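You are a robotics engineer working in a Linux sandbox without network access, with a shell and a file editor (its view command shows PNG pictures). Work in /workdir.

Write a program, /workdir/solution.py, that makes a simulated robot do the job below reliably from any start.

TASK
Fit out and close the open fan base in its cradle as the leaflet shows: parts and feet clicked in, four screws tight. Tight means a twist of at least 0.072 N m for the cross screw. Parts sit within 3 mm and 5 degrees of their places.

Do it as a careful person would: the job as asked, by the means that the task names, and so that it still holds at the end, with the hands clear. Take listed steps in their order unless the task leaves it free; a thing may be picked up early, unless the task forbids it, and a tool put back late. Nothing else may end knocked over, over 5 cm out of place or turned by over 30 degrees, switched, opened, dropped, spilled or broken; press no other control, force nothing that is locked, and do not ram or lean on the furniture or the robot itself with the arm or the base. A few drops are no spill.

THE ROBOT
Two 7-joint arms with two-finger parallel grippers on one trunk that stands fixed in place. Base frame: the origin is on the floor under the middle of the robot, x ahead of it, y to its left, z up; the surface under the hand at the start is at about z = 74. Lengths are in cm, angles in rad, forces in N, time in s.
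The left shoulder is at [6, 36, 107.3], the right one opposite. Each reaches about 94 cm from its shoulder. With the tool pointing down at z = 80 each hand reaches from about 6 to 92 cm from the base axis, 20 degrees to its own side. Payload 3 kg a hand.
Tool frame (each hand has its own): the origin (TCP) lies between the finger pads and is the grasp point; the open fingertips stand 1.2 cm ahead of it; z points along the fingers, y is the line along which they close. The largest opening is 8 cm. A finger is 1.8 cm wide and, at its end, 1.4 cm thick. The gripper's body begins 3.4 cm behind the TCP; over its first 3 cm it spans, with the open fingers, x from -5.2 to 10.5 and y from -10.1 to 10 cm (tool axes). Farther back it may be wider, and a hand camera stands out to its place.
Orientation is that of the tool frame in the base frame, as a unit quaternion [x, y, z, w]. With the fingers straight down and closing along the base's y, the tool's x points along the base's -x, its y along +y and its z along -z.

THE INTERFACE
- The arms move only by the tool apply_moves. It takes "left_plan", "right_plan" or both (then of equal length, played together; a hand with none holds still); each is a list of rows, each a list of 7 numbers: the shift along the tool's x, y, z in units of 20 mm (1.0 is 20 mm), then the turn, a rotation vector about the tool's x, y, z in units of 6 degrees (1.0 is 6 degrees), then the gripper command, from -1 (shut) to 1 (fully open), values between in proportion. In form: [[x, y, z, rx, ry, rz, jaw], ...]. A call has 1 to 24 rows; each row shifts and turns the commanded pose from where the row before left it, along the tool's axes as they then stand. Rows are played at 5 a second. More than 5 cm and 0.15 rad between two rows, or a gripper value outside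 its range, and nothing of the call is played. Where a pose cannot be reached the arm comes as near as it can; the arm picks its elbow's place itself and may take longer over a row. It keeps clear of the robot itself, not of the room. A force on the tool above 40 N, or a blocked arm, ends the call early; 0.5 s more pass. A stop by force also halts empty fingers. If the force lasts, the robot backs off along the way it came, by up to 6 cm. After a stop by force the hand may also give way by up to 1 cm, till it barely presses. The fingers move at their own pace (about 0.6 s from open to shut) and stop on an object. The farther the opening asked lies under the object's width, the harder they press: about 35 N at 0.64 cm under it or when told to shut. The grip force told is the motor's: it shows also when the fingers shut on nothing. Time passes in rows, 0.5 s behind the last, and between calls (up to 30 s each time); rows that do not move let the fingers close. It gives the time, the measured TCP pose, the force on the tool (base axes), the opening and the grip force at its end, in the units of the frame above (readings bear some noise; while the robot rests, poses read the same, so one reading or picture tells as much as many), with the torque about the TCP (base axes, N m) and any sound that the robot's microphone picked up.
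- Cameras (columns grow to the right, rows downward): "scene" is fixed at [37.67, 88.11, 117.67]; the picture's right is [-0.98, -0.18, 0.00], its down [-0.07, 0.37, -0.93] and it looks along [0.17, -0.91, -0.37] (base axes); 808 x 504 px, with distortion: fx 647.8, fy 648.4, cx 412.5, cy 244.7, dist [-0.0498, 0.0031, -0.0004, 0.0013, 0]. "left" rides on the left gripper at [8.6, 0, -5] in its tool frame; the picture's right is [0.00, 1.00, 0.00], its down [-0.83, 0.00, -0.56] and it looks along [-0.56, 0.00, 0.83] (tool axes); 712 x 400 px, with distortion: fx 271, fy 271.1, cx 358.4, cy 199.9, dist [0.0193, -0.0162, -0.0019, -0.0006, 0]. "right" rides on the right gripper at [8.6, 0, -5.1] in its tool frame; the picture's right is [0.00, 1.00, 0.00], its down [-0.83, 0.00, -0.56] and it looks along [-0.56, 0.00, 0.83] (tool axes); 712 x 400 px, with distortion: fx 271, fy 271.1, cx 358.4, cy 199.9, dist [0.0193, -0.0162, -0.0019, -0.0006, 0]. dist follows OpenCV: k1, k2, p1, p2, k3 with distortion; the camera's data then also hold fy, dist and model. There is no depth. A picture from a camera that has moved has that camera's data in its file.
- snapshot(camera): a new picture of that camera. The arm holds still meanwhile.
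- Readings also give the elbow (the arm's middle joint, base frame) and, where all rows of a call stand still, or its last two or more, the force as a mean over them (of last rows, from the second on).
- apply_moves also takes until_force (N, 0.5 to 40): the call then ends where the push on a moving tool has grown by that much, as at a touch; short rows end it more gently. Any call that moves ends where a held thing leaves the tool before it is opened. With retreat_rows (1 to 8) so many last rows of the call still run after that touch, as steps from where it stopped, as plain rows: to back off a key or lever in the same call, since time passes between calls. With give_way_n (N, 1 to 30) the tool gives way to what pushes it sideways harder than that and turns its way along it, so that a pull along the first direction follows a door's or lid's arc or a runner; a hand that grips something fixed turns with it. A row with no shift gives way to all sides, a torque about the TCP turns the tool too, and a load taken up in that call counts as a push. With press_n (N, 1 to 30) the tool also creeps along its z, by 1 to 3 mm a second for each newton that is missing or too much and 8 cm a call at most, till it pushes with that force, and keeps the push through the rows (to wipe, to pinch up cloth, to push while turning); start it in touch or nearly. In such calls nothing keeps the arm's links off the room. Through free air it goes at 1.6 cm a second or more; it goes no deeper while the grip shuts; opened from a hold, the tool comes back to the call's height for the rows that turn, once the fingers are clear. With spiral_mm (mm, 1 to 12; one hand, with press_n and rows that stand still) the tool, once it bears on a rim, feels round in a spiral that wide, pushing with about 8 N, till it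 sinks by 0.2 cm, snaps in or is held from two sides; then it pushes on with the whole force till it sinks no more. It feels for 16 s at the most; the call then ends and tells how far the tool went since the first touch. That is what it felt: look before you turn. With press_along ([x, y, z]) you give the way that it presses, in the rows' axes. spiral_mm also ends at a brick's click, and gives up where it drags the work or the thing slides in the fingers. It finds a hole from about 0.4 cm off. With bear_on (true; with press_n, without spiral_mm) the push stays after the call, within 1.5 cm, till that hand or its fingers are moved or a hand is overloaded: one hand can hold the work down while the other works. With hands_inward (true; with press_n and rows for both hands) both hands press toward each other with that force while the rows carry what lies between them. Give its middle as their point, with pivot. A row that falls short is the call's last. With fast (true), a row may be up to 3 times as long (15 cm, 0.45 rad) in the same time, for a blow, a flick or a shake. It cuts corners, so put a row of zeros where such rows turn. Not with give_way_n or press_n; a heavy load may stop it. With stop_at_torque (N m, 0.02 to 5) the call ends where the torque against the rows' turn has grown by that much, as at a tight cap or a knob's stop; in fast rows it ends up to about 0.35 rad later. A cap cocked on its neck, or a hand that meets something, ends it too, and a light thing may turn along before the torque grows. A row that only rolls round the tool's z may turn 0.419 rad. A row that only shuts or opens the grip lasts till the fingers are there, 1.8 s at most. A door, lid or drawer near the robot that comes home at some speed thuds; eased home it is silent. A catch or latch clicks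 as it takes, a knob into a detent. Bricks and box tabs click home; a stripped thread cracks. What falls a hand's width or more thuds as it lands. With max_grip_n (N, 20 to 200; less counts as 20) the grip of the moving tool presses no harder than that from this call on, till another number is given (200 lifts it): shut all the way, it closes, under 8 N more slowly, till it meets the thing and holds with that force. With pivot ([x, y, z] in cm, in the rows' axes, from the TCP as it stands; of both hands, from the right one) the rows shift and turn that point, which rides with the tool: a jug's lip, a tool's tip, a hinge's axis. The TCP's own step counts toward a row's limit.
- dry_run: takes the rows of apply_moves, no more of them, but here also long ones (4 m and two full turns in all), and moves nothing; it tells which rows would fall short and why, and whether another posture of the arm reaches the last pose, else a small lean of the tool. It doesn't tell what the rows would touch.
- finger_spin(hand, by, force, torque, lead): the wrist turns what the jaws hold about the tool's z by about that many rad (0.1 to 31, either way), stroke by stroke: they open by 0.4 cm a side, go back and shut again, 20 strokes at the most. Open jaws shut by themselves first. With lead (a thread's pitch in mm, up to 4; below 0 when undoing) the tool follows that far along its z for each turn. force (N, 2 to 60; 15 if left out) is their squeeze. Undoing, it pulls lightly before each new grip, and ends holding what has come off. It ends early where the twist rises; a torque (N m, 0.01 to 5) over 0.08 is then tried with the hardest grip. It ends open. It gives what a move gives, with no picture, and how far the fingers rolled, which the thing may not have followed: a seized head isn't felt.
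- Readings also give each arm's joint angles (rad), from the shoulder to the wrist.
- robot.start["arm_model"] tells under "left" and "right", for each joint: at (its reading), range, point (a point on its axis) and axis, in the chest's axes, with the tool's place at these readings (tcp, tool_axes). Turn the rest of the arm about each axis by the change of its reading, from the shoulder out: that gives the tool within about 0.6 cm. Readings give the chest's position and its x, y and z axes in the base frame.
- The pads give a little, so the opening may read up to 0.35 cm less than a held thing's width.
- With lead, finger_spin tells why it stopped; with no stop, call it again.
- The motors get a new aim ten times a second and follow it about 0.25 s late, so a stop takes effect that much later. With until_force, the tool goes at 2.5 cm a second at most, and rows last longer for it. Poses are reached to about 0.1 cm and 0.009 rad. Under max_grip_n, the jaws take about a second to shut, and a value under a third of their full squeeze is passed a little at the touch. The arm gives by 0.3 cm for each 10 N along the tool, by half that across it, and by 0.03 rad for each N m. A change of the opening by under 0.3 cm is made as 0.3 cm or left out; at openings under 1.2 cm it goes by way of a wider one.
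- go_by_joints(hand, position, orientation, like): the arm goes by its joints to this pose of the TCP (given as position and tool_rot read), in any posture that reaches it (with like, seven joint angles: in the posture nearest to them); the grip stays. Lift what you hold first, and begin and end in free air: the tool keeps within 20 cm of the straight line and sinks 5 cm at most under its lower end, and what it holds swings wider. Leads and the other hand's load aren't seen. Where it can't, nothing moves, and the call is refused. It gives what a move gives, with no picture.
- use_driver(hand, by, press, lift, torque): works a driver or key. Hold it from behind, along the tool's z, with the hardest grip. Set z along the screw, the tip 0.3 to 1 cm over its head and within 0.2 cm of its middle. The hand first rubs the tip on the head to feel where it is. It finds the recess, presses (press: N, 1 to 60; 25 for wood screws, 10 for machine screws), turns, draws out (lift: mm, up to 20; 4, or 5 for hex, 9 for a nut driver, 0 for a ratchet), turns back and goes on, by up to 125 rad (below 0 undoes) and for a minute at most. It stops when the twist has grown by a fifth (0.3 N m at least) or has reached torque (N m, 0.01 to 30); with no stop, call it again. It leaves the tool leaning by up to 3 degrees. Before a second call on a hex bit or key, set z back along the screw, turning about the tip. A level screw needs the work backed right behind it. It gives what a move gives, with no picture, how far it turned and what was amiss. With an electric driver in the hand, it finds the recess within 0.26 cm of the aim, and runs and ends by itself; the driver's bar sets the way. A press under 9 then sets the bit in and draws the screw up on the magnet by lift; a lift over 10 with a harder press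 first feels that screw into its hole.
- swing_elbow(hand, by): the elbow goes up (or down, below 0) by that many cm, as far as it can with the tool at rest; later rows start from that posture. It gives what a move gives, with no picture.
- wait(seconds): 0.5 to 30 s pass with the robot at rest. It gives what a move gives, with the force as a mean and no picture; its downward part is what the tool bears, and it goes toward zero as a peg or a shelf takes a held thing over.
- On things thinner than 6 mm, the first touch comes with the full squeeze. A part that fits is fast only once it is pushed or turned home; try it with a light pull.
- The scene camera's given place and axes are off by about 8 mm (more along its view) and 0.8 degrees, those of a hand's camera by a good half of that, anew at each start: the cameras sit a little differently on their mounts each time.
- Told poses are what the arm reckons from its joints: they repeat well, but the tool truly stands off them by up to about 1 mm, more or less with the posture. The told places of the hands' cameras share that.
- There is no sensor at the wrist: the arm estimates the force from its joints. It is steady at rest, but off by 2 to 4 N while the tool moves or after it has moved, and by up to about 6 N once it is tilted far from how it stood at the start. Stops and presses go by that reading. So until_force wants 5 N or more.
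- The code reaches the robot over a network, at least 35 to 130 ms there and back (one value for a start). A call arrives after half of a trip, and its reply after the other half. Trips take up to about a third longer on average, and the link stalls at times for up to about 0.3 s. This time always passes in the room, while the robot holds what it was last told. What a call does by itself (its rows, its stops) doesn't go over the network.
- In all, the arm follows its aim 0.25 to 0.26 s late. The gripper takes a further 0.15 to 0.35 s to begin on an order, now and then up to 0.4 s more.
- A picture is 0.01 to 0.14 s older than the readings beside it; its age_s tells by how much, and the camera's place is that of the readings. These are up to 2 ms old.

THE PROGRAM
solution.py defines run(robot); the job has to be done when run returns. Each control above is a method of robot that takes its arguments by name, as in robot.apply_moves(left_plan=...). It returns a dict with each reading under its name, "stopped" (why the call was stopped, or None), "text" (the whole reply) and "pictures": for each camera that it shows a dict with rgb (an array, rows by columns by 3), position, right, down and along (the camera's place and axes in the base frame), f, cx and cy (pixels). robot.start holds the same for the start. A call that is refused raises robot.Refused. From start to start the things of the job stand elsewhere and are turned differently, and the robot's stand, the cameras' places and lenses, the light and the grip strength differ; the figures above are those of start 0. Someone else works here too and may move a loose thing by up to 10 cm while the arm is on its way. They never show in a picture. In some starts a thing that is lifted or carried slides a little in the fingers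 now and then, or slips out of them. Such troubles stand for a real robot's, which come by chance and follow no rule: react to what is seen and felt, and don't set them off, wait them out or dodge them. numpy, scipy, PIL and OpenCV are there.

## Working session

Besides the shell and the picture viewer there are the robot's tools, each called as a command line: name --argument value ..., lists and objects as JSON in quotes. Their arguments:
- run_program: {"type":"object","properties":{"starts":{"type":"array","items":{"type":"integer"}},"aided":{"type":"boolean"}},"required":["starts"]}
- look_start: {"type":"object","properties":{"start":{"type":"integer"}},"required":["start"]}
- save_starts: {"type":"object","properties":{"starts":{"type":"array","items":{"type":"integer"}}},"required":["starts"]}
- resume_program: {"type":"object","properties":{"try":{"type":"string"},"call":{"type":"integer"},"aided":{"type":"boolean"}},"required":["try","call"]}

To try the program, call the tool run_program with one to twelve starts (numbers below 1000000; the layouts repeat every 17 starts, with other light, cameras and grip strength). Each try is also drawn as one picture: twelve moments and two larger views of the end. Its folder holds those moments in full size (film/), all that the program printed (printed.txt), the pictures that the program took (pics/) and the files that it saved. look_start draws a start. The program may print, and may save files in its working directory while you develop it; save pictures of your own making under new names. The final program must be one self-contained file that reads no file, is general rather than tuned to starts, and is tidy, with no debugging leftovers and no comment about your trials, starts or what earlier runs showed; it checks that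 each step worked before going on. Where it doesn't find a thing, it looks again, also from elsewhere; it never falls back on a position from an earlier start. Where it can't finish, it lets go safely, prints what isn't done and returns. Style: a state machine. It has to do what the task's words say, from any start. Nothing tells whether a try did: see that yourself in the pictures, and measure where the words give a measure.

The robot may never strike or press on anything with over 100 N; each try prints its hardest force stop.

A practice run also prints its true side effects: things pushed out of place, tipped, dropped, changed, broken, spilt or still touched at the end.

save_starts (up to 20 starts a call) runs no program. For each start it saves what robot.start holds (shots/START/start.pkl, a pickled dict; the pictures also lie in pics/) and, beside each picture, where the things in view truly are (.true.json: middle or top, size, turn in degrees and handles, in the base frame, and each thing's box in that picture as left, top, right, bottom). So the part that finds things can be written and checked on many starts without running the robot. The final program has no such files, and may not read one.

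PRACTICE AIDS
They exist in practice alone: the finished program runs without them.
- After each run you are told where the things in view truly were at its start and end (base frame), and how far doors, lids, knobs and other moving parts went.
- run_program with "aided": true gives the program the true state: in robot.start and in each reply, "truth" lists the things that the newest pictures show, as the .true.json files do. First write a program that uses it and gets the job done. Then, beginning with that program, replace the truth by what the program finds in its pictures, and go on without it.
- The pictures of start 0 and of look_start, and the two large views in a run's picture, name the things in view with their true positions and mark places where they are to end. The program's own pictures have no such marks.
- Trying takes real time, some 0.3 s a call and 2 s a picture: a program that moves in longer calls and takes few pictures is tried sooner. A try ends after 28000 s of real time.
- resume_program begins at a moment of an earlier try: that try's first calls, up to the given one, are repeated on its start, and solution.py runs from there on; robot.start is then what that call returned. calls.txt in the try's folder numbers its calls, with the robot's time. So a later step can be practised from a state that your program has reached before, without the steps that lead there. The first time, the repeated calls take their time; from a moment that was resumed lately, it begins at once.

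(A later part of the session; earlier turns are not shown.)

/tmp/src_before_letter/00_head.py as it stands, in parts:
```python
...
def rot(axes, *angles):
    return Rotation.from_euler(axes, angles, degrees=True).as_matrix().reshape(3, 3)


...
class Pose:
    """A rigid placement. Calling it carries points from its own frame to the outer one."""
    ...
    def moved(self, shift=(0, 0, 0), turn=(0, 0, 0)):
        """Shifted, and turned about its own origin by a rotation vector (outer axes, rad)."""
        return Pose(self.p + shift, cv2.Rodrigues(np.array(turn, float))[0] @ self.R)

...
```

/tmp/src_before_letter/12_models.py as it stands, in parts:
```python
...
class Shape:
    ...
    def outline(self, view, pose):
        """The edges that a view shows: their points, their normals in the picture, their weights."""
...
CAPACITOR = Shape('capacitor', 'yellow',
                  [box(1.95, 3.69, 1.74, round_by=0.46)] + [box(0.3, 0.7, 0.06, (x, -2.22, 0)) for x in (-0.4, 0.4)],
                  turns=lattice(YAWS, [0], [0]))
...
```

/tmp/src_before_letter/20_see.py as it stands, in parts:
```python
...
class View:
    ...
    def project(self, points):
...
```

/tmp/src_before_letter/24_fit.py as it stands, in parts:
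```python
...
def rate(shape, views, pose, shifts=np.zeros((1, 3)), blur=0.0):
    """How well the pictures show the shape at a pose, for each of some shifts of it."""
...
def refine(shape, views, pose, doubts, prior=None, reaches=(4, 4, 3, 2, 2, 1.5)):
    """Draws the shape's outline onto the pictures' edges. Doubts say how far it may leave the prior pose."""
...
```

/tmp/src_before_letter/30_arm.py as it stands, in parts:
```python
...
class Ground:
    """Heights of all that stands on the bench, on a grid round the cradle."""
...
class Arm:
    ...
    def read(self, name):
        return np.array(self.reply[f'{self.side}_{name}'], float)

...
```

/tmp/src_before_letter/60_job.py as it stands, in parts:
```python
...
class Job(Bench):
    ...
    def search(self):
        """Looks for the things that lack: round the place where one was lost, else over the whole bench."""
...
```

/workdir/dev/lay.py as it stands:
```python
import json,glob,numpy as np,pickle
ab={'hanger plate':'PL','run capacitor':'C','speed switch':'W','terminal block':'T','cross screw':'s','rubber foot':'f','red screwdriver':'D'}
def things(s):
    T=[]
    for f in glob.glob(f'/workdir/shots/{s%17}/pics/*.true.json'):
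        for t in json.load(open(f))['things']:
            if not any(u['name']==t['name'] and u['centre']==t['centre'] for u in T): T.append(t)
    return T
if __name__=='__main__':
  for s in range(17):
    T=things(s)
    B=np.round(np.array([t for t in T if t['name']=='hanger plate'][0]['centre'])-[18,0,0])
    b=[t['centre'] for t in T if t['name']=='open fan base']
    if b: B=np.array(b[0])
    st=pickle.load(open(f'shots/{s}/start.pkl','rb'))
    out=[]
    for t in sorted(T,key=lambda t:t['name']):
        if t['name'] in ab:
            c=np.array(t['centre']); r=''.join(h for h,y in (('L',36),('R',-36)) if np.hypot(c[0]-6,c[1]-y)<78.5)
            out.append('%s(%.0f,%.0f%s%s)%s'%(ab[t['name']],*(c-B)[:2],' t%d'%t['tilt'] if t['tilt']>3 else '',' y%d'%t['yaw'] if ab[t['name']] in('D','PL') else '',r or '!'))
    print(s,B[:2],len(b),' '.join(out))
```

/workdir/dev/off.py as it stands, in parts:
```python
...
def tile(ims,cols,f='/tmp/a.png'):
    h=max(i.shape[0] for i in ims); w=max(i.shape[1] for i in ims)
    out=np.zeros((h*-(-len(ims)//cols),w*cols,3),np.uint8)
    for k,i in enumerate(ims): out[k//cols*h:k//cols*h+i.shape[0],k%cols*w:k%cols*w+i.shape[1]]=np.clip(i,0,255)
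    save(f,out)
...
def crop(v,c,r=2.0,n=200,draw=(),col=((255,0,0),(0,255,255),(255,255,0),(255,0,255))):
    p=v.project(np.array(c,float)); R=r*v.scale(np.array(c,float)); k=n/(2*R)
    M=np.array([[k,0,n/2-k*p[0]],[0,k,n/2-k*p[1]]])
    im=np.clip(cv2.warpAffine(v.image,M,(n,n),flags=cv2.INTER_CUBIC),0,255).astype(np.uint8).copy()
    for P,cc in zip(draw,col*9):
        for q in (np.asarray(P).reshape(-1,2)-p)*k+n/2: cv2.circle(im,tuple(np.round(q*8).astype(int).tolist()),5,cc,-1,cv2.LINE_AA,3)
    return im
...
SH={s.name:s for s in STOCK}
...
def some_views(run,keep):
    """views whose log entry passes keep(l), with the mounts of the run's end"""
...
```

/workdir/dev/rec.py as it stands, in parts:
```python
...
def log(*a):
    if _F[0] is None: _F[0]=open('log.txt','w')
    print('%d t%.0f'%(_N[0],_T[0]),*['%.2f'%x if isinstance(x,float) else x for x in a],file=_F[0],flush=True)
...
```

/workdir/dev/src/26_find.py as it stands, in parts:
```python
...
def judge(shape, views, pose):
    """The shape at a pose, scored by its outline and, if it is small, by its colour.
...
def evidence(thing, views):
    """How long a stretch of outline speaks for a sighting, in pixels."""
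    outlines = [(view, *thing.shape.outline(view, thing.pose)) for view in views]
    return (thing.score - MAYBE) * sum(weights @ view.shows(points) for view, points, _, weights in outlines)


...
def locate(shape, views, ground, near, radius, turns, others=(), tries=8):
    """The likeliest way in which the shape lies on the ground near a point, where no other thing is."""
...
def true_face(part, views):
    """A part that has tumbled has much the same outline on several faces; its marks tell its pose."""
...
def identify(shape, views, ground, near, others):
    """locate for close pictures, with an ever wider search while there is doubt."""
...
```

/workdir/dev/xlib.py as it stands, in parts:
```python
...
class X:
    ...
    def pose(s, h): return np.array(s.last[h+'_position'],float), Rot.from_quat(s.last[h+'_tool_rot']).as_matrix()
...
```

run_program --starts '[15,7,1,3,4,9]' --aided true

```text
start 15: the program ran to its end; ended at 252 s after 143 calls; force stops 0; side effects: none; picture: runs/040_start15/film.png
truly, at the start (base frame, cm): hanger plate middle [76.8, 4.9, 74.6], turned -92.0 degrees; run capacitor middle [42.2, 4.7, 74.9], turned 173.0 degrees; speed switch middle [51.1, 14.5, 75.0], turned -34.0 degrees; terminal block middle [62.0, 22.3, 74.9], turned 167.0 degrees; cross screw middle [44.1, -0.7, 74.8], turned -25.0 degrees; cross screw middle [76.8, -2.0, 74.9], turned -31.0 degrees; cross screw middle [74.6, -6.8, 74.8], turned -17.0 degrees; cross screw middle [74.9, 4.2, 74.9], turned -115.0 degrees; rubber foot middle [79.0, -19.4, 75.0], turned 171.0 degrees; rubber foot middle [68.9, -17.4, 74.9], turned 117.0 degrees; rubber foot middle [44.3, -19.8, 75.0], turned -96.0 degrees; solder tube middle [61.0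, 37.4, 87.2], turned -90.0 degrees; fuse tube middle [61.0, 44.2, 86.2], turned -90.0 degrees; round capacitor middle [61.0, 51.0, 86.9], turned -90.0 degrees; red screwdriver middle [63.3, -35.1, 75.5], turned -13.0 degrees; felt ring middle [52.5, -46.5, 74.7], turned -90.0 degrees
truly, at the end (base frame, cm): hanger plate middle [76.8, 4.9, 74.6], turned -92.0 degrees; run capacitor middle [60.3, 4.7, 76.5], turned -12.0 degrees; speed switch middle [51.1, 14.5, 75.0], turned -34.0 degrees; terminal block middle [62.0, 22.3, 74.9], turned 167.0 degrees; cross screw middle [44.1, -0.7, 74.8], turned -25.0 degrees; cross screw middle [76.8, -2.0, 74.9], turned -31.0 degrees; cross screw middle [74.6, -6.8, 74.8], turned -17.0 degrees; cross screw middle [74.9, 4.2, 74.9], turned -115.0 degrees; rubber foot middle [79.0, -19.4, 75.0], turned 171.0 degrees; rubber foot middle [68.9, -17.4, 74.9], turned 117.0 degrees; rubber foot middle [44.3, -19.8, 75.0], turned -96.0 degrees; checked towel middle [41.1, 64.5, 83.6], its own corners [[27.1, 46.6, 83.6], [55.0, 46.8, 83.6], [54.4, 82.2, 83.6], [27.4, 82.3, 83.6]], 99% lying open; round capacitor middle [61.0, 51.0, 86.9], turned -90.0 degrees; oil bottle middle [61.0, 57.8, 89.0], turned -90.0 degrees; fuse tube middle [61.0, 44.2, 86.2], turned -90.0 degrees; solder tube middle [61.0, 37.4, 87.2], turned -90.0 degrees
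fit_part: dropped capacitor
fit_part: no hand can take the capacitor
fit_part: no hand can take the capacitor
fit_part: no hand can take the capacitor
fit_part: no hand can take the capacitor
fit_part: no hand can take the capacitor
Not done: the capacitor is not in; the switch is not in; the terminal block is not in; the plate is not in; a foot is not in; a foot is not in; a foot is not in
END 0 ['tight', 'tight', 'tight', 'tight'] t 251

start 7: the program ran to its end; ended at 271 s after 157 calls; force stops 0; side effects: none; picture: runs/040_start7/film.png
truly, at the start (base frame, cm): hanger plate middle [77.2, 1.0, 74.6], turned -88.0 degrees; run capacitor middle [75.5, 26.7, 74.9], turned 119.0 degrees; speed switch middle [43.4, 2.4, 75.0], turned -6.0 degrees; terminal block middle [63.8, 24.7, 74.9], turned 146.0 degrees; cross screw middle [43.0, 10.3, 74.8], turned -16.0 degrees; cross screw middle [71.5, 1.4, 74.9], turned -121.0 degrees; cross screw middle [65.8, -14.6, 74.8], turned -70.0 degrees; cross screw middle [73.8, 4.6, 74.9], turned -105.0 degrees; rubber foot middle [43.4, -11.2, 75.0], turned -78.0 degrees; rubber foot middle [77.3, -19.5, 75.0], turned -82.0 degrees; rubber foot middle [72.7, -6.9, 75.1], turned -107.0 degrees; solder tube middle [61.0, 42.4, 87.2], turned -90.0 degrees; felt ring middle [52.5, -41.5, 74.7], turned -90.0 degrees; sleeve bush middle [58.5, -41.5, 74.7], turned -90.0 degrees; shaft spacer middle [64.5, -41.5, 74.6], turned -90.0 degrees; red screwdriver middle [71.7, -29.1, 75.5], turned 1.0 degrees
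truly, at the end (base frame, cm): hanger plate middle [77.2, 1.0, 74.6], turned -88.0 degrees; run capacitor middle [59.0, 6.9, 77.9], turned 90.0 degrees; speed switch middle [43.4, 2.4, 75.0], turned -6.0 degrees; terminal block middle [63.8, 24.7, 74.9], turned 146.0 degrees; cross screw middle [47.7, 14.3, 74.3], turned -45.0 degrees; cross screw middle [71.5, 1.4, 74.9], turned -121.0 degrees; cross screw middle [65.8, -14.6, 74.8], turned -70.0 degrees; cross screw middle [73.8, 4.6, 74.9], turned -105.0 degrees; rubber foot middle [43.4, -11.2, 75.0], turned -78.0 degrees; rubber foot middle [77.3, -19.5, 75.0], turned -82.0 degrees; rubber foot middle [72.7, -6.9, 75.1], turned -107.0 degrees; checked towel middle [41.1, 69.5, 83.6], its own corners [[27.0, 51.7, 83.6], [55.0, 51.8, 83.6], [54.3, 87.2, 83.6], [27.4, 87.4, 83.6]], 99% lying open; fuse tube middle [61.0, 49.2, 86.2], turned -90.0 degrees; solder tube middle [61.0, 42.4, 87.2], turned -90.0 degrees; round capacitor middle [61.0, 56.0, 86.9], turned -90.0 degrees; oil bottle middle [61.0, 62.8, 89.0], turned -90.0 degrees
fit_part: dropped capacitor
Not done: the switch is not in; the terminal block is not in; the plate is not in; a foot is not in; a foot is not in; a foot is not in
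END 1 ['tight', 'tight', 'tight', 'tight'] t 270

start 1: the program ran to its end; ended at 189 s after 120 calls; force stops 0; side effects: none; picture: runs/040_start1/film.png
truly, at the start (base frame, cm): hanger plate middle [76.7, -7.1, 74.6], turned -91.0 degrees; run capacitor middle [67.0, 9.9, 74.9], turned -90.0 degrees; speed switch middle [49.8, 14.7, 75.0], turned -2.0 degrees; terminal block middle [44.1, 6.5, 74.9], turned -25.0 degrees; cross screw middle [49.3, -1.3, 74.8], turned 40.0 degrees; cross screw middle [73.3, -26.0, 74.8], turned 65.0 degrees; cross screw middle [81.1, -5.2, 74.9], turned 117.0 degrees; cross screw middle [77.9, -0.8, 74.9], turned -123.0 degrees; rubber foot middle [71.2, -14.5, 75.0], turned -143.0 degrees; rubber foot middle [49.1, -18.1, 74.9], turned 90.0 degrees; rubber foot middle [43.9, -27.0, 75.0], turned -114.0 degrees; solder tube middle [61.0, 32.4, 87.2], turned -90.0 degrees; fuse tube middle [61.0, 39.2, 86.2], turned -90.0 degrees; round capacitor middle [61.0, 46.0, 86.9], turned -90.0 degrees; red screwdriver middle [62.1, -39.3, 75.5], turned 13.0 degrees; oil bottle middle [61.0, 52.8, 89.0], turned -90.0 degrees
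truly, at the end (base frame, cm): hanger plate middle [76.7, -7.1, 74.6], turned -91.0 degrees; run capacitor middle [59.1, -3.7, 77.9], turned -90.0 degrees; speed switch middle [49.8, 14.7, 75.0], turned -2.0 degrees; terminal block middle [44.1, 6.5, 74.9], turned -25.0 degrees; cross screw middle [49.3, -1.3, 74.8], turned 40.0 degrees; cross screw middle [73.3, -26.0, 74.8], turned 65.0 degrees; cross screw middle [81.1, -5.2, 74.9], turned 117.0 degrees; cross screw middle [77.9, -0.8, 74.9], turned -123.0 degrees; rubber foot middle [71.2, -14.5, 75.0], turned -143.0 degrees; rubber foot middle [49.1, -18.1, 74.9], turned 90.0 degrees; rubber foot middle [43.9, -27.0, 75.0], turned -114.0 degrees; felt ring middle [52.5, -51.5, 74.7], turned -90.0 degrees; studded end shield middle [55.0, -62.0, 78.1], turned -84.0 degrees; sleeve bush middle [58.5, -51.5, 74.7], turned -90.0 degrees; red screwdriver middle [62.1, -39.3, 75.5], turned 13.0 degrees; shaft spacer middle [64.5, -51.5, 74.6], turned -90.0 degrees
fit_part: dropped capacitor
Not done: the switch is not in; the terminal block is not in; the plate is not in; a foot is not in; a foot is not in; a foot is not in
END 1 ['tight', 'tight', 'tight', 'tight'] t 189

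start 3: the program ran to its end; ended at 322 s after 196 calls; force stops 0; side effects: none; picture: runs/040_start3/film.png
truly, at the start (base frame, cm): hanger plate middle [77.2, 1.0, 74.6], turned -88.0 degrees; run capacitor middle [49.4, 23.2, 74.9], turned -66.0 degrees; speed switch middle [43.5, 14.4, 75.0], turned -166.0 degrees; terminal block middle [60.3, 19.2, 74.9], turned 118.0 degrees; cross screw middle [73.2, 3.4, 74.9], turned -87.0 degrees; cross screw middle [72.6, -11.8, 74.8], turned -178.0 degrees; cross screw middle [45.4, -2.3, 74.8], turned 74.0 degrees; cross screw middle [75.3, 11.4, 74.9], turned -91.0 degrees; rubber foot middle [59.6, -14.8, 74.9], turned 0.0 degrees; rubber foot middle [69.1, -14.4, 74.9], turned 93.0 degrees; rubber foot middle [48.5, -13.6, 75.0], turned -135.0 degrees; solder tube middle [61.0, 42.4, 87.2], turned -90.0 degrees; open fan base middle [59.0, 1.0, 77.5], turned -90.0 degrees; red screwdriver middle [66.6, -28.9, 75.5], turned 31.0 degrees; sleeve bush middle [58.5, -41.5, 74.7], turned -90.0 degrees; felt ring middle [52.5, -41.5, 74.7], turned -90.0 degrees
truly, at the end (base frame, cm): hanger plate middle [77.2, 1.0, 74.6], turned -88.0 degrees; run capacitor middle [59.1, 6.2, 77.9], turned -91.0 degrees; speed switch middle [43.5, 14.4, 75.0], turned -166.0 degrees; terminal block middle [60.3, 19.2, 74.9], turned 118.0 degrees; cross screw middle [73.2, 3.4, 74.9], turned -87.0 degrees; cross screw middle [72.6, -11.8, 74.8], turned -178.0 degrees; cross screw middle [45.4, -2.3, 74.8], turned 74.0 degrees; cross screw middle [75.3, 11.4, 74.9], turned -91.0 degrees; rubber foot middle [59.6, -14.8, 74.9], turned 0.0 degrees; rubber foot middle [69.1, -14.4, 74.9], turned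 93.0 degrees; rubber foot middle [48.5, -13.6, 75.0], turned -135.0 degrees; fuse tube middle [61.0, 49.2, 86.2], turned -90.0 degrees; solder tube middle [61.0, 42.4, 87.2], turned -90.0 degrees; studded end shield middle [55.0, -52.0, 78.1], turned -84.0 degrees; felt ring middle [52.5, -41.5, 74.7], turned -90.0 degrees; sleeve bush middle [58.5, -41.5, 74.7], turned -90.0 degrees
fit_part: the capacitor has moved
fit_part: the capacitor is not where it was
fit_part: dropped capacitor
Not done: the switch is not in; the terminal block is not in; the plate is not in; a foot is not in; a foot is not in; a foot is not in
END 1 ['tight', 'tight', 'tight', 'tight'] t 321

start 4: the program ran to its end; ended at 323 s after 170 calls; force stops 0; side effects: none; picture: runs/040_start4/film.png
truly, at the start (base frame, cm): hanger plate middle [77.2, 1.0, 74.6], turned -88.0 degrees; run capacitor middle [41.6, -8.4, 74.9], turned 157.0 degrees; speed switch middle [42.1, 19.4, 75.0], turned 78.0 degrees; terminal block middle [54.7, 26.2, 74.9], turned -119.0 degrees; cross screw middle [43.7, -1.6, 74.8], turned -75.0 degrees; cross screw middle [78.1, -15.8, 74.8], turned -125.0 degrees; cross screw middle [60.5, -13.9, 74.3], turned 10.0 degrees; cross screw middle [78.2, 3.5, 74.9], turned -76.0 degrees; rubber foot middle [54.3, -15.2, 75.2], turned 135.0 degrees; rubber foot middle [46.6, -8.1, 74.9], turned -164.0 degrees; rubber foot middle [69.9, -16.2, 75.0], turned -104.0 degrees; sleeve bush middle [58.5, -41.5, 74.7], turned -90.0 degrees; shaft spacer middle [64.5, -41.5, 74.6], turned -90.0 degrees; felt ring middle [52.5, -41.5, 74.7], turned -90.0 degrees; black bush cover middle [71.0, -41.5, 75.0], turned 90.0 degrees; red screwdriver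 middle [74.0, -29.9, 75.5], turned -10.0 degrees
truly, at the end (base frame, cm): hanger plate middle [77.2, 1.0, 74.6], turned -88.0 degrees; run capacitor middle [59.0, 6.3, 77.9], turned -89.0 degrees; speed switch middle [42.1, 19.4, 75.0], turned 78.0 degrees; terminal block middle [54.7, 26.2, 74.9], turned -119.0 degrees; cross screw middle [43.7, -1.6, 74.8], turned -75.0 degrees; cross screw middle [78.1, -15.8, 74.8], turned -125.0 degrees; cross screw middle [60.5, -13.9, 74.3], turned 10.0 degrees; cross screw middle [78.2, 3.5, 74.9], turned -76.0 degrees; rubber foot middle [54.3, -15.2, 75.2], turned 135.0 degrees; rubber foot middle [46.6, -8.1, 74.9], turned -164.0 degrees; rubber foot middle [69.9, -16.2, 75.0], turned -104.0 degrees; checked towel middle [41.1, 69.5, 83.6], its own corners [[27.0, 51.7, 83.6], [55.0, 51.8, 83.6], [54.3, 87.2, 83.6], [27.4, 87.4, 83.6]], 99% lying open; fuse tube middle [61.0, 49.2, 86.2], turned -90.0 degrees; solder tube middle [61.0, 42.4, 87.2], turned -90.0 degrees; studded end shield middle [55.0, -52.0, 78.1], turned -84.0 degrees; felt ring middle [52.5, -41.5, 74.7], turned -90.0 degrees
fit_part: dropped capacitor
Not done: the switch is not in; the terminal block is not in; the plate is not in; a foot is not in; a foot is not in; a foot is not in
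END 1 ['tight', 'tight', 'tight', 'tight'] t 322

start 9: the program ran to its end; ended at 264 s after 156 calls; force stops 0; side effects: none; picture: runs/040_start9/film.png
truly, at the start (base frame, cm): hanger plate middle [81.5, -4.7, 74.6], turned -87.0 degrees; run capacitor middle [45.4, -10.5, 74.9], turned -88.0 degrees; speed switch middle [47.3, 19.4, 75.0], turned 18.0 degrees; terminal block middle [65.6, 15.0, 74.9], turned -118.0 degrees; cross screw middle [80.1, -14.9, 74.9], turned -49.0 degrees; cross screw middle [53.6, 5.0, 74.8], turned -170.0 degrees; cross screw middle [75.4, -8.5, 74.8], turned 88.0 degrees; cross screw middle [82.2, 5.5, 74.9], turned -13.0 degrees; rubber foot middle [66.8, -18.9, 75.0], turned 3.0 degrees; rubber foot middle [53.9, -22.9, 75.0], turned 73.0 degrees; rubber foot middle [78.5, -8.6, 75.1], turned 76.0 degrees; solder tube middle [66.0, 37.4, 87.2], turned -90.0 degrees; red screwdriver middle [67.8, -37.1, 75.5], turned 0.0 degrees; felt ring middle [57.5, -46.5, 74.7], turned -90.0 degrees; sleeve bush middle [63.5, -46.5, 74.7], turned -90.0 degrees; fuse tube middle [66.0, 44.2, 86.2], turned -90.0 degrees
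truly, at the end (base frame, cm): hanger plate middle [81.5, -4.7, 74.6], turned -87.0 degrees; run capacitor middle [64.0, 1.3, 77.9], turned -90.0 degrees; speed switch middle [47.3, 19.4, 75.0], turned 18.0 degrees; terminal block middle [65.6, 15.0, 74.9], turned -118.0 degrees; cross screw middle [80.1, -14.9, 74.9], turned -49.0 degrees; cross screw middle [53.6, 5.0, 74.8], turned -170.0 degrees; cross screw middle [75.4, -8.5, 74.8], turned 88.0 degrees; cross screw middle [82.2, 5.5, 74.9], turned -13.0 degrees; rubber foot middle [66.8, -18.9, 75.0], turned 3.0 degrees; rubber foot middle [53.9, -22.9, 75.0], turned 73.0 degrees; rubber foot middle [78.5, -8.6, 75.1], turned 76.0 degrees; checked towel middle [46.1, 64.5, 83.6], its own corners [[32.0, 46.7, 83.6], [60.0, 46.8, 83.6], [59.3, 82.2, 83.6], [32.4, 82.4, 83.6]], 99% lying open; round capacitor middle [66.0, 51.0, 86.9], turned -90.0 degrees; oil bottle middle [66.0, 57.8, 89.0], turned -90.0 degrees; fuse tube middle [66.0, 44.2, 86.2], turned -90.0 degrees; solder tube middle [66.0, 37.4, 87.2], turned -90.0 degrees
fit_part: dropped capacitor
Not done: the switch is not in; the terminal block is not in; the plate is not in; a foot is not in; a foot is not in; a foot is not in
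END 1 ['tight', 'tight', 'tight', 'tight'] t 263
```

```bash
cd /workdir; grep -n -E "STATE|inspect|locate|plan |DROP|TROUBLE|took|offer|found cap" runs/040_start7/log.txt | cut -c1-220 | tail -32; echo; grep -n -E "STATE|inspect|plan |DROP|TROUBLE|took" runs/040_start15/log.txt | cut -c1-200 | tail -14
```

```text
1:0 t0 STATE find_cradle cpu 1
2:2 t0 STATE search cpu 1
9:33 t54  found capacitor 1 [(0.71, [75.7, 26.3, 74.9])]
14:39 t82   locate [35, 37, 39] 0.66
15:39 t82  inspect screw True [71.47  1.38 74.95] r[10.9  0.   0. ] tilt 0
16:45 t88   locate [41, 43, 45] 0.67
17:45 t88  inspect screw True [73.79  4.57 74.9 ] r[-7.4  0.   0. ] tilt 0
18:45 t88 STATE fit_part cpu 26
19:51 t96   locate [47, 49, 51] 0.90
20:51 t96  inspect capacitor True [75.71 26.35 74.86] r[-151.1    0.     0. ] tilt 0
21:51 t96  plan fit_part l cost 9.6 lean -30 spin 90 pick [75.68 26.4  76.36] [-61. -30.   0.] open 3.1 hold [-0.8  -0.    1.27] -> [59.   6.6 77. ] [ 90. -30.   0.] tilt 0
26:66 t127  took capacitor 1.90 [-0.86 -0.    1.25] z[30.  0.]
27:66 t127  DROP at row 31 of 38
28:70 t137 TROUBLE dropped capacitor ['l tcp [60.09  8.43 85.72] tip [60.15  8.8  83.37] F[1.4 0.3 0.6] M[0.03 0.3  0.01] w0.00']
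29:72 t140 STATE search cpu 28
30:84 t156  found capacitor 1 [(0.69, [56.2, 5.1, 76.5])]
31:90 t167   locate [86, 88, 90] 0.85
32:90 t167  inspect capacitor True [56.17  5.14 76.44] r[-171.6    0.     0. ] tilt 0
33:90 t167 STATE fit_part cpu 31
34:96 t173   locate [92, 94, 96] 0.82
35:96 t173  inspect capacitor True [56.14  5.12 76.48] r[-172.2    0.     0. ] tilt 0
36:96 t173  plan fit_part None
37:96 t173  plan shift l cost 20.0 lean None spin 0 pick [55.57  5.31 78.11] [  0. -15.  12.] open 6.0 hold [-0.96 -0.52  1.36] -> [41.  18.9 74. ] [  0. -15.   0.] tilt 12
41:102 t188  took capacitor 3.79 [-0.95 -0.52  1.35] z[15.  11.9]
43:106 t197 STATE fit_part cpu 36
44:112 t203   locate [108, 110, 112] 0.72
45:112 t203  inspect capacitor True [41.21 19.42 74.86] r[5. 0. 0.] tilt 0
46:112 t203  plan fit_part r cost 5.3 lean 0 spin 90 pick [41.21 19.42 76.21] [95. -0.  0.] open 3.1 hold [0.   0.   1.35] -> [59.   6.5 77. ] [90.  0.  0.] tilt 0
53:128 t229  took capacitor 1.90 [0.01 0.   1.3 ] z[0. 0.]
59:135 t238  offer [58.98  6.54 77.8 ] sunk 0.28
69:150 t258  offer [58.98  6.5  77.8 ] sunk 0.70

53:124 t204  inspect capacitor True [59.93  4.74 76.48] r[123.1  83.8  45.9] tilt 86
54:124 t204  plan fit_part None
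55:124 t204  plan shift None
56:124 t204 TROUBLE no hand can take the capacitor ['r tcp [60.38 -2.35 81.34] tip None F[1.6 1.2 2.6] M[-0.18  0.13  0.11] w7.96']
57:125 t223 STATE fit_part cpu 60
59:131 t228  inspect capacitor True [59.97  4.76 76.55] r[95.  85.7 16.8] tilt 86
60:131 t228  plan fit_part None
61:131 t228  plan shift None
62:131 t228 TROUBLE no hand can take the capacitor ['r tcp [60.37 -2.43 81.18] tip None F[ 1.9 -0.2 -0.4] M[0.02 0.21 0.13] w7.96']
63:132 t233 STATE fit_part cpu 64
65:138 t238  inspect capacitor True [59.96  4.76 76.56] r[83.4 85.7  5.4] tilt 86
66:138 t238  plan fit_part None
67:138 t238  plan shift None
68:138 t238 TROUBLE no hand can take the capacitor ['r tcp [60.38 -2.34 81.28] tip None F[-0.1  0.3  0. ] M[0.01 0.   0.1 ] w7.96']
```

```bash
cd /workdir/dev && cat > t73.py <<'E'
from off import *
ims=[]
for run,ns,p in (('040_start7',[108,110,112],[41.21,19.42,74.86]),('040_start7',[92,94,96],[56.14,5.12,76.48]),('040_start15',[127,129,131],[59.97,4.76,76.55])):
    V=list(some_views(run,lambda l:l['n'] in ns).values())
    g=Ground(Pose(*V[0].log['cradle']))
    for v in V: v.ground=g
    b=identify(CAPACITOR,V,g,np.array(p),[])
    f=judge(CAPACITOR,V,refine(CAPACITOR,V,b.pose@Pose(R=rot('Z',180)),(0.2, 0.2, 0.2, 3, 3, 3)))
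    print(run,b.pose.p,b.pose.yaw,b.score,evidence(b,V),'flip',f.score,evidence(f,V))
    for v in V: ims.append(crop(v,p,4,400,[v.project(CAPACITOR.outline(v,b.pose)[0])]))
tile(ims,3)
E
python t73.py
```

```text
040_start7 [41.21 19.42 74.86] 5.021755834391892 0.7213112353650272 535.8211345138627 flip 0.8952848573960682 804.7370964502571
040_start7 [56.14  5.12 76.48] -172.1965088253176 0.8211612328941376 621.3000231357543 flip 0.6363364492668192 444.0751725521562
040_start15 [59.94  4.75 76.47] 128.312378428585 0.7976302892885863 370.0392440215495 flip 0.662252582152234 249.74207505252193
```

View /tmp/a.png

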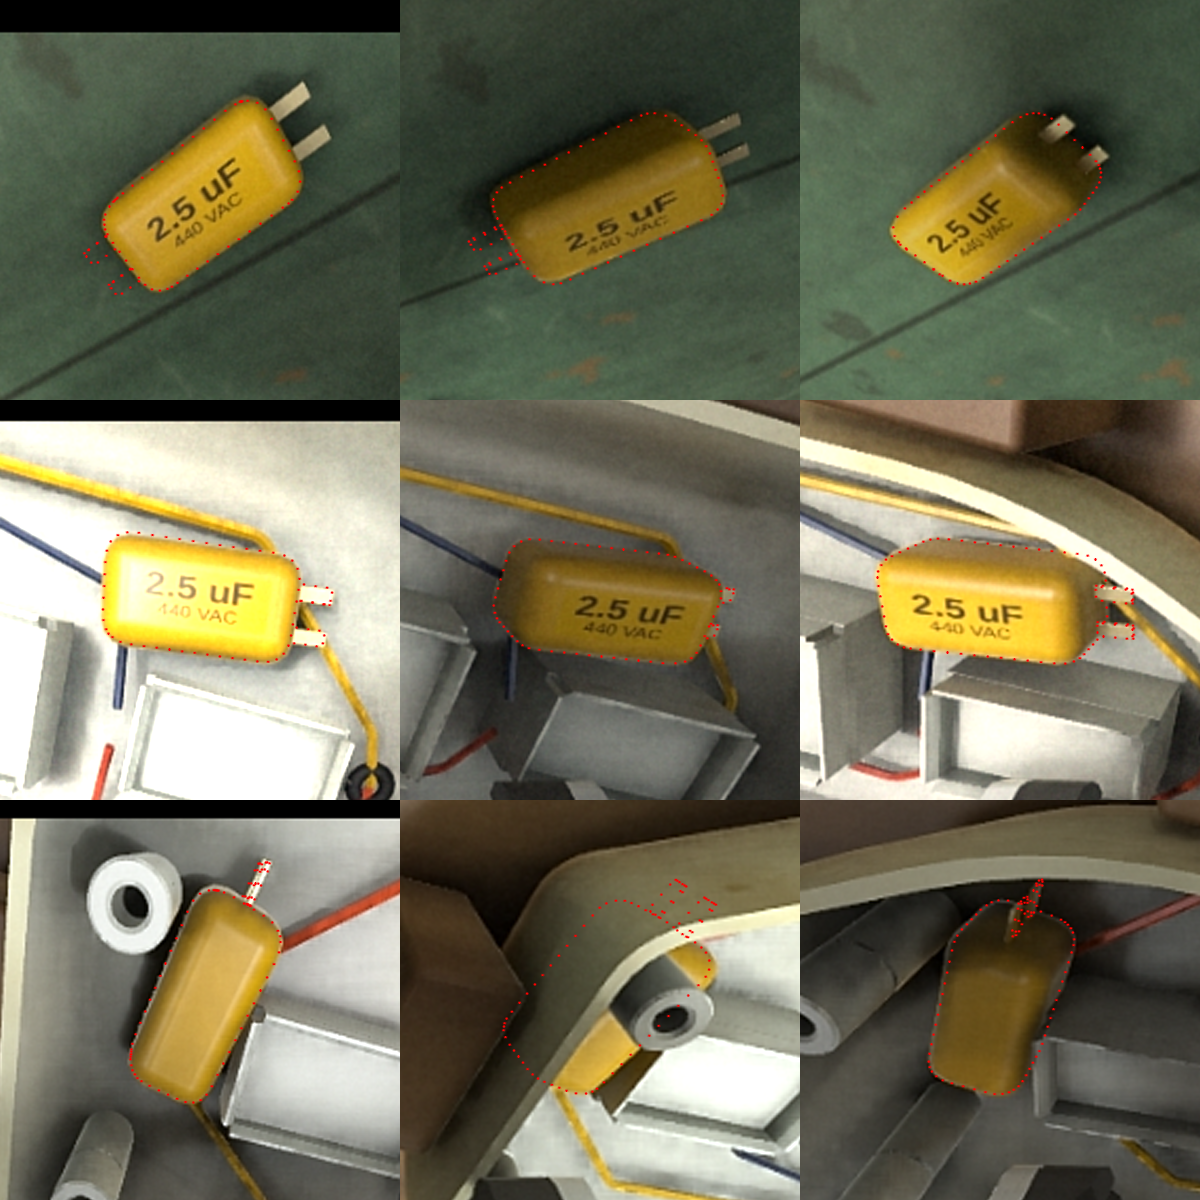

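```bash
cd /workdir/dev && cat > t74.py <<'E'
from off import *
run,ns,p=('040_start7',[108,110,112],[41.21,19.42,74.86])
V=list(some_views(run,lambda l:l['n'] in ns).values())
g=Ground(Pose(*V[0].log['cradle']))
for v in V: v.ground=g
import off
def bf(shape, views, poses, shifts, blur, doubts, tries):
    rated = [(rate(shape, views, pose, shifts, blur), pose) for pose in poses]
    rated.sort(key=lambda guess: -guess[0].max())
    for s,pose in rated[:10]:
        t=judge(shape, views, refine(shape, views, pose.moved(shifts[s.argmax()]), doubts))
        t2=judge(shape, views, refine(shape, views, t.pose, doubts))
        print('%.2f'%s.max(),round(pose.yaw),shifts[s.argmax()],'->',round(t.pose.yaw),t.pose.p,'%.2f'%t.score,'again',round(t2.pose.yaw),'%.2f'%t2.score)
    return t
off.best_fit=bf
locate(CAPACITOR,V,g,np.array(p),.9,CAPACITOR.turns)
E
python t74.py
```

```text
0.64 0 [-0.04 -0.04  0.  ] -> 5 [41.21 19.42 74.86] 0.72 again 5 0.72
0.62 180 [0.04 0.04 0.  ] -> 180 [41.26 19.44 74.89] 0.63 again 180 0.63
0.61 12 [ 0.04 -0.04  0.  ] -> 5 [41.21 19.42 74.86] 0.72 again 5 0.72
0.55 -168 [-0.04  0.04  0.  ] -> -170 [41.08 19.43 74.96] 0.58 again -169 0.63
0.37 168 [0.13 0.04 0.  ] -> 172 [41.4  19.44 74.91] 0.46 again 172 0.48
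0.35 24 [0.3  0.04 0.  ] -> 22 [41.57 19.46 74.84] 0.37 again 23 0.36
0.35 -12 [ 0.3  -0.04  0.  ] -> -11 [41.54 19.46 74.86] 0.34 again -11 0.34
0.34 -156 [-0.13  0.04  0.  ] -> -158 [41.08 19.44 74.91] 0.39 again -158 0.39
0.22 156 [0.47 0.04 0.  ] -> 160 [41.72 19.47 74.91] 0.27 again 160 0.27
0.20 36 [0.13 0.04 0.  ] -> 38 [41.35 19.48 74.85] 0.20 again 38 0.19
```

```bash
cd /workdir/dev && cat > t75.py <<'E'
from off import *
import re
fs=sorted(glob.glob('/workdir/runs/03[1-9]_start*/log.txt')+glob.glob('/workdir/runs/040_start*/log.txt'))[int(sys.argv[1])::2]
n=0
for f in fs:
    run=f.split('/')[-2]; L=open(f).read().splitlines()
    if run.startswith('037'): continue
    for a,l in zip(L,L[1:]):
        m=re.search('inspect (capacitor|switch|terminal block) True',l)
        if m and l.endswith('tilt 0'):
            sh=SH[m[1]]
            ns=eval(re.findall(r'locate (\[.*?\])',a)[0]); p,r=[np.array(x.split(),float) for x in re.findall(r'\[(.*?)\]',l)]
            if p[2]>75.3: continue
            V=list(some_views(run,lambda l:l['n'] in ns).values())
            g=Ground(Pose(*V[0].log['cradle']))
            for v in V: v.ground=g
            a=locate(sh,V,g,p,.9,sh.turns); b=locate(sh,V,g,p,.9,[rot('Z',y) for y in range(0,12*len(sh.turns),6)]); n+=1
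            c=true_face(b,V) if sh is CAPACITOR else b.pose
            dc=np.degrees(Rotation.from_matrix(c.R@b.pose.R.T).magnitude())
            if abs(a.score-b.score)>.03 or dc>3: print(run,ns,sh.name,'%.2f %.0f | %.2f %.0f | face %.0f'%(a.score,a.pose.yaw,b.score,b.pose.yaw,dc),flush=True)
print(n)
E
(ulimit -v 3000000; timeout 560 python t75.py 0 > /tmp/o0.txt 2>&1 &  timeout 560 python t75.py 1 > /tmp/o1.txt 2>&1; wait); cat /tmp/o0.txt /tmp/o1.txt | sort
```

```text
036_start7 [113, 115, 117] capacitor 0.74 -6 | 0.74 -6 | face 85
036_start7 [184, 186, 188] capacitor 0.75 -6 | 0.78 -2 | face 96
036_start7 [320, 322, 324] capacitor 0.71 -5 | 0.72 -3 | face 98
039_start15 [126, 128, 130] capacitor 0.88 1 | 0.88 1 | face 179
039_start15 [191, 193, 195] capacitor 0.90 1 | 0.90 1 | face 180
039_start15 [260, 262, 264] capacitor 0.90 1 | 0.90 1 | face 180
039_start15 [328, 330, 332] capacitor 0.89 1 | 0.89 1 | face 180
039_start15 [397, 399, 401] capacitor 0.87 1 | 0.87 1 | face 179
039_start15 [463, 465, 467] capacitor 0.89 1 | 0.89 1 | face 180
040_start7 [108, 110, 112] capacitor 0.72 5 | 0.90 -174 | face 1
113
123
```

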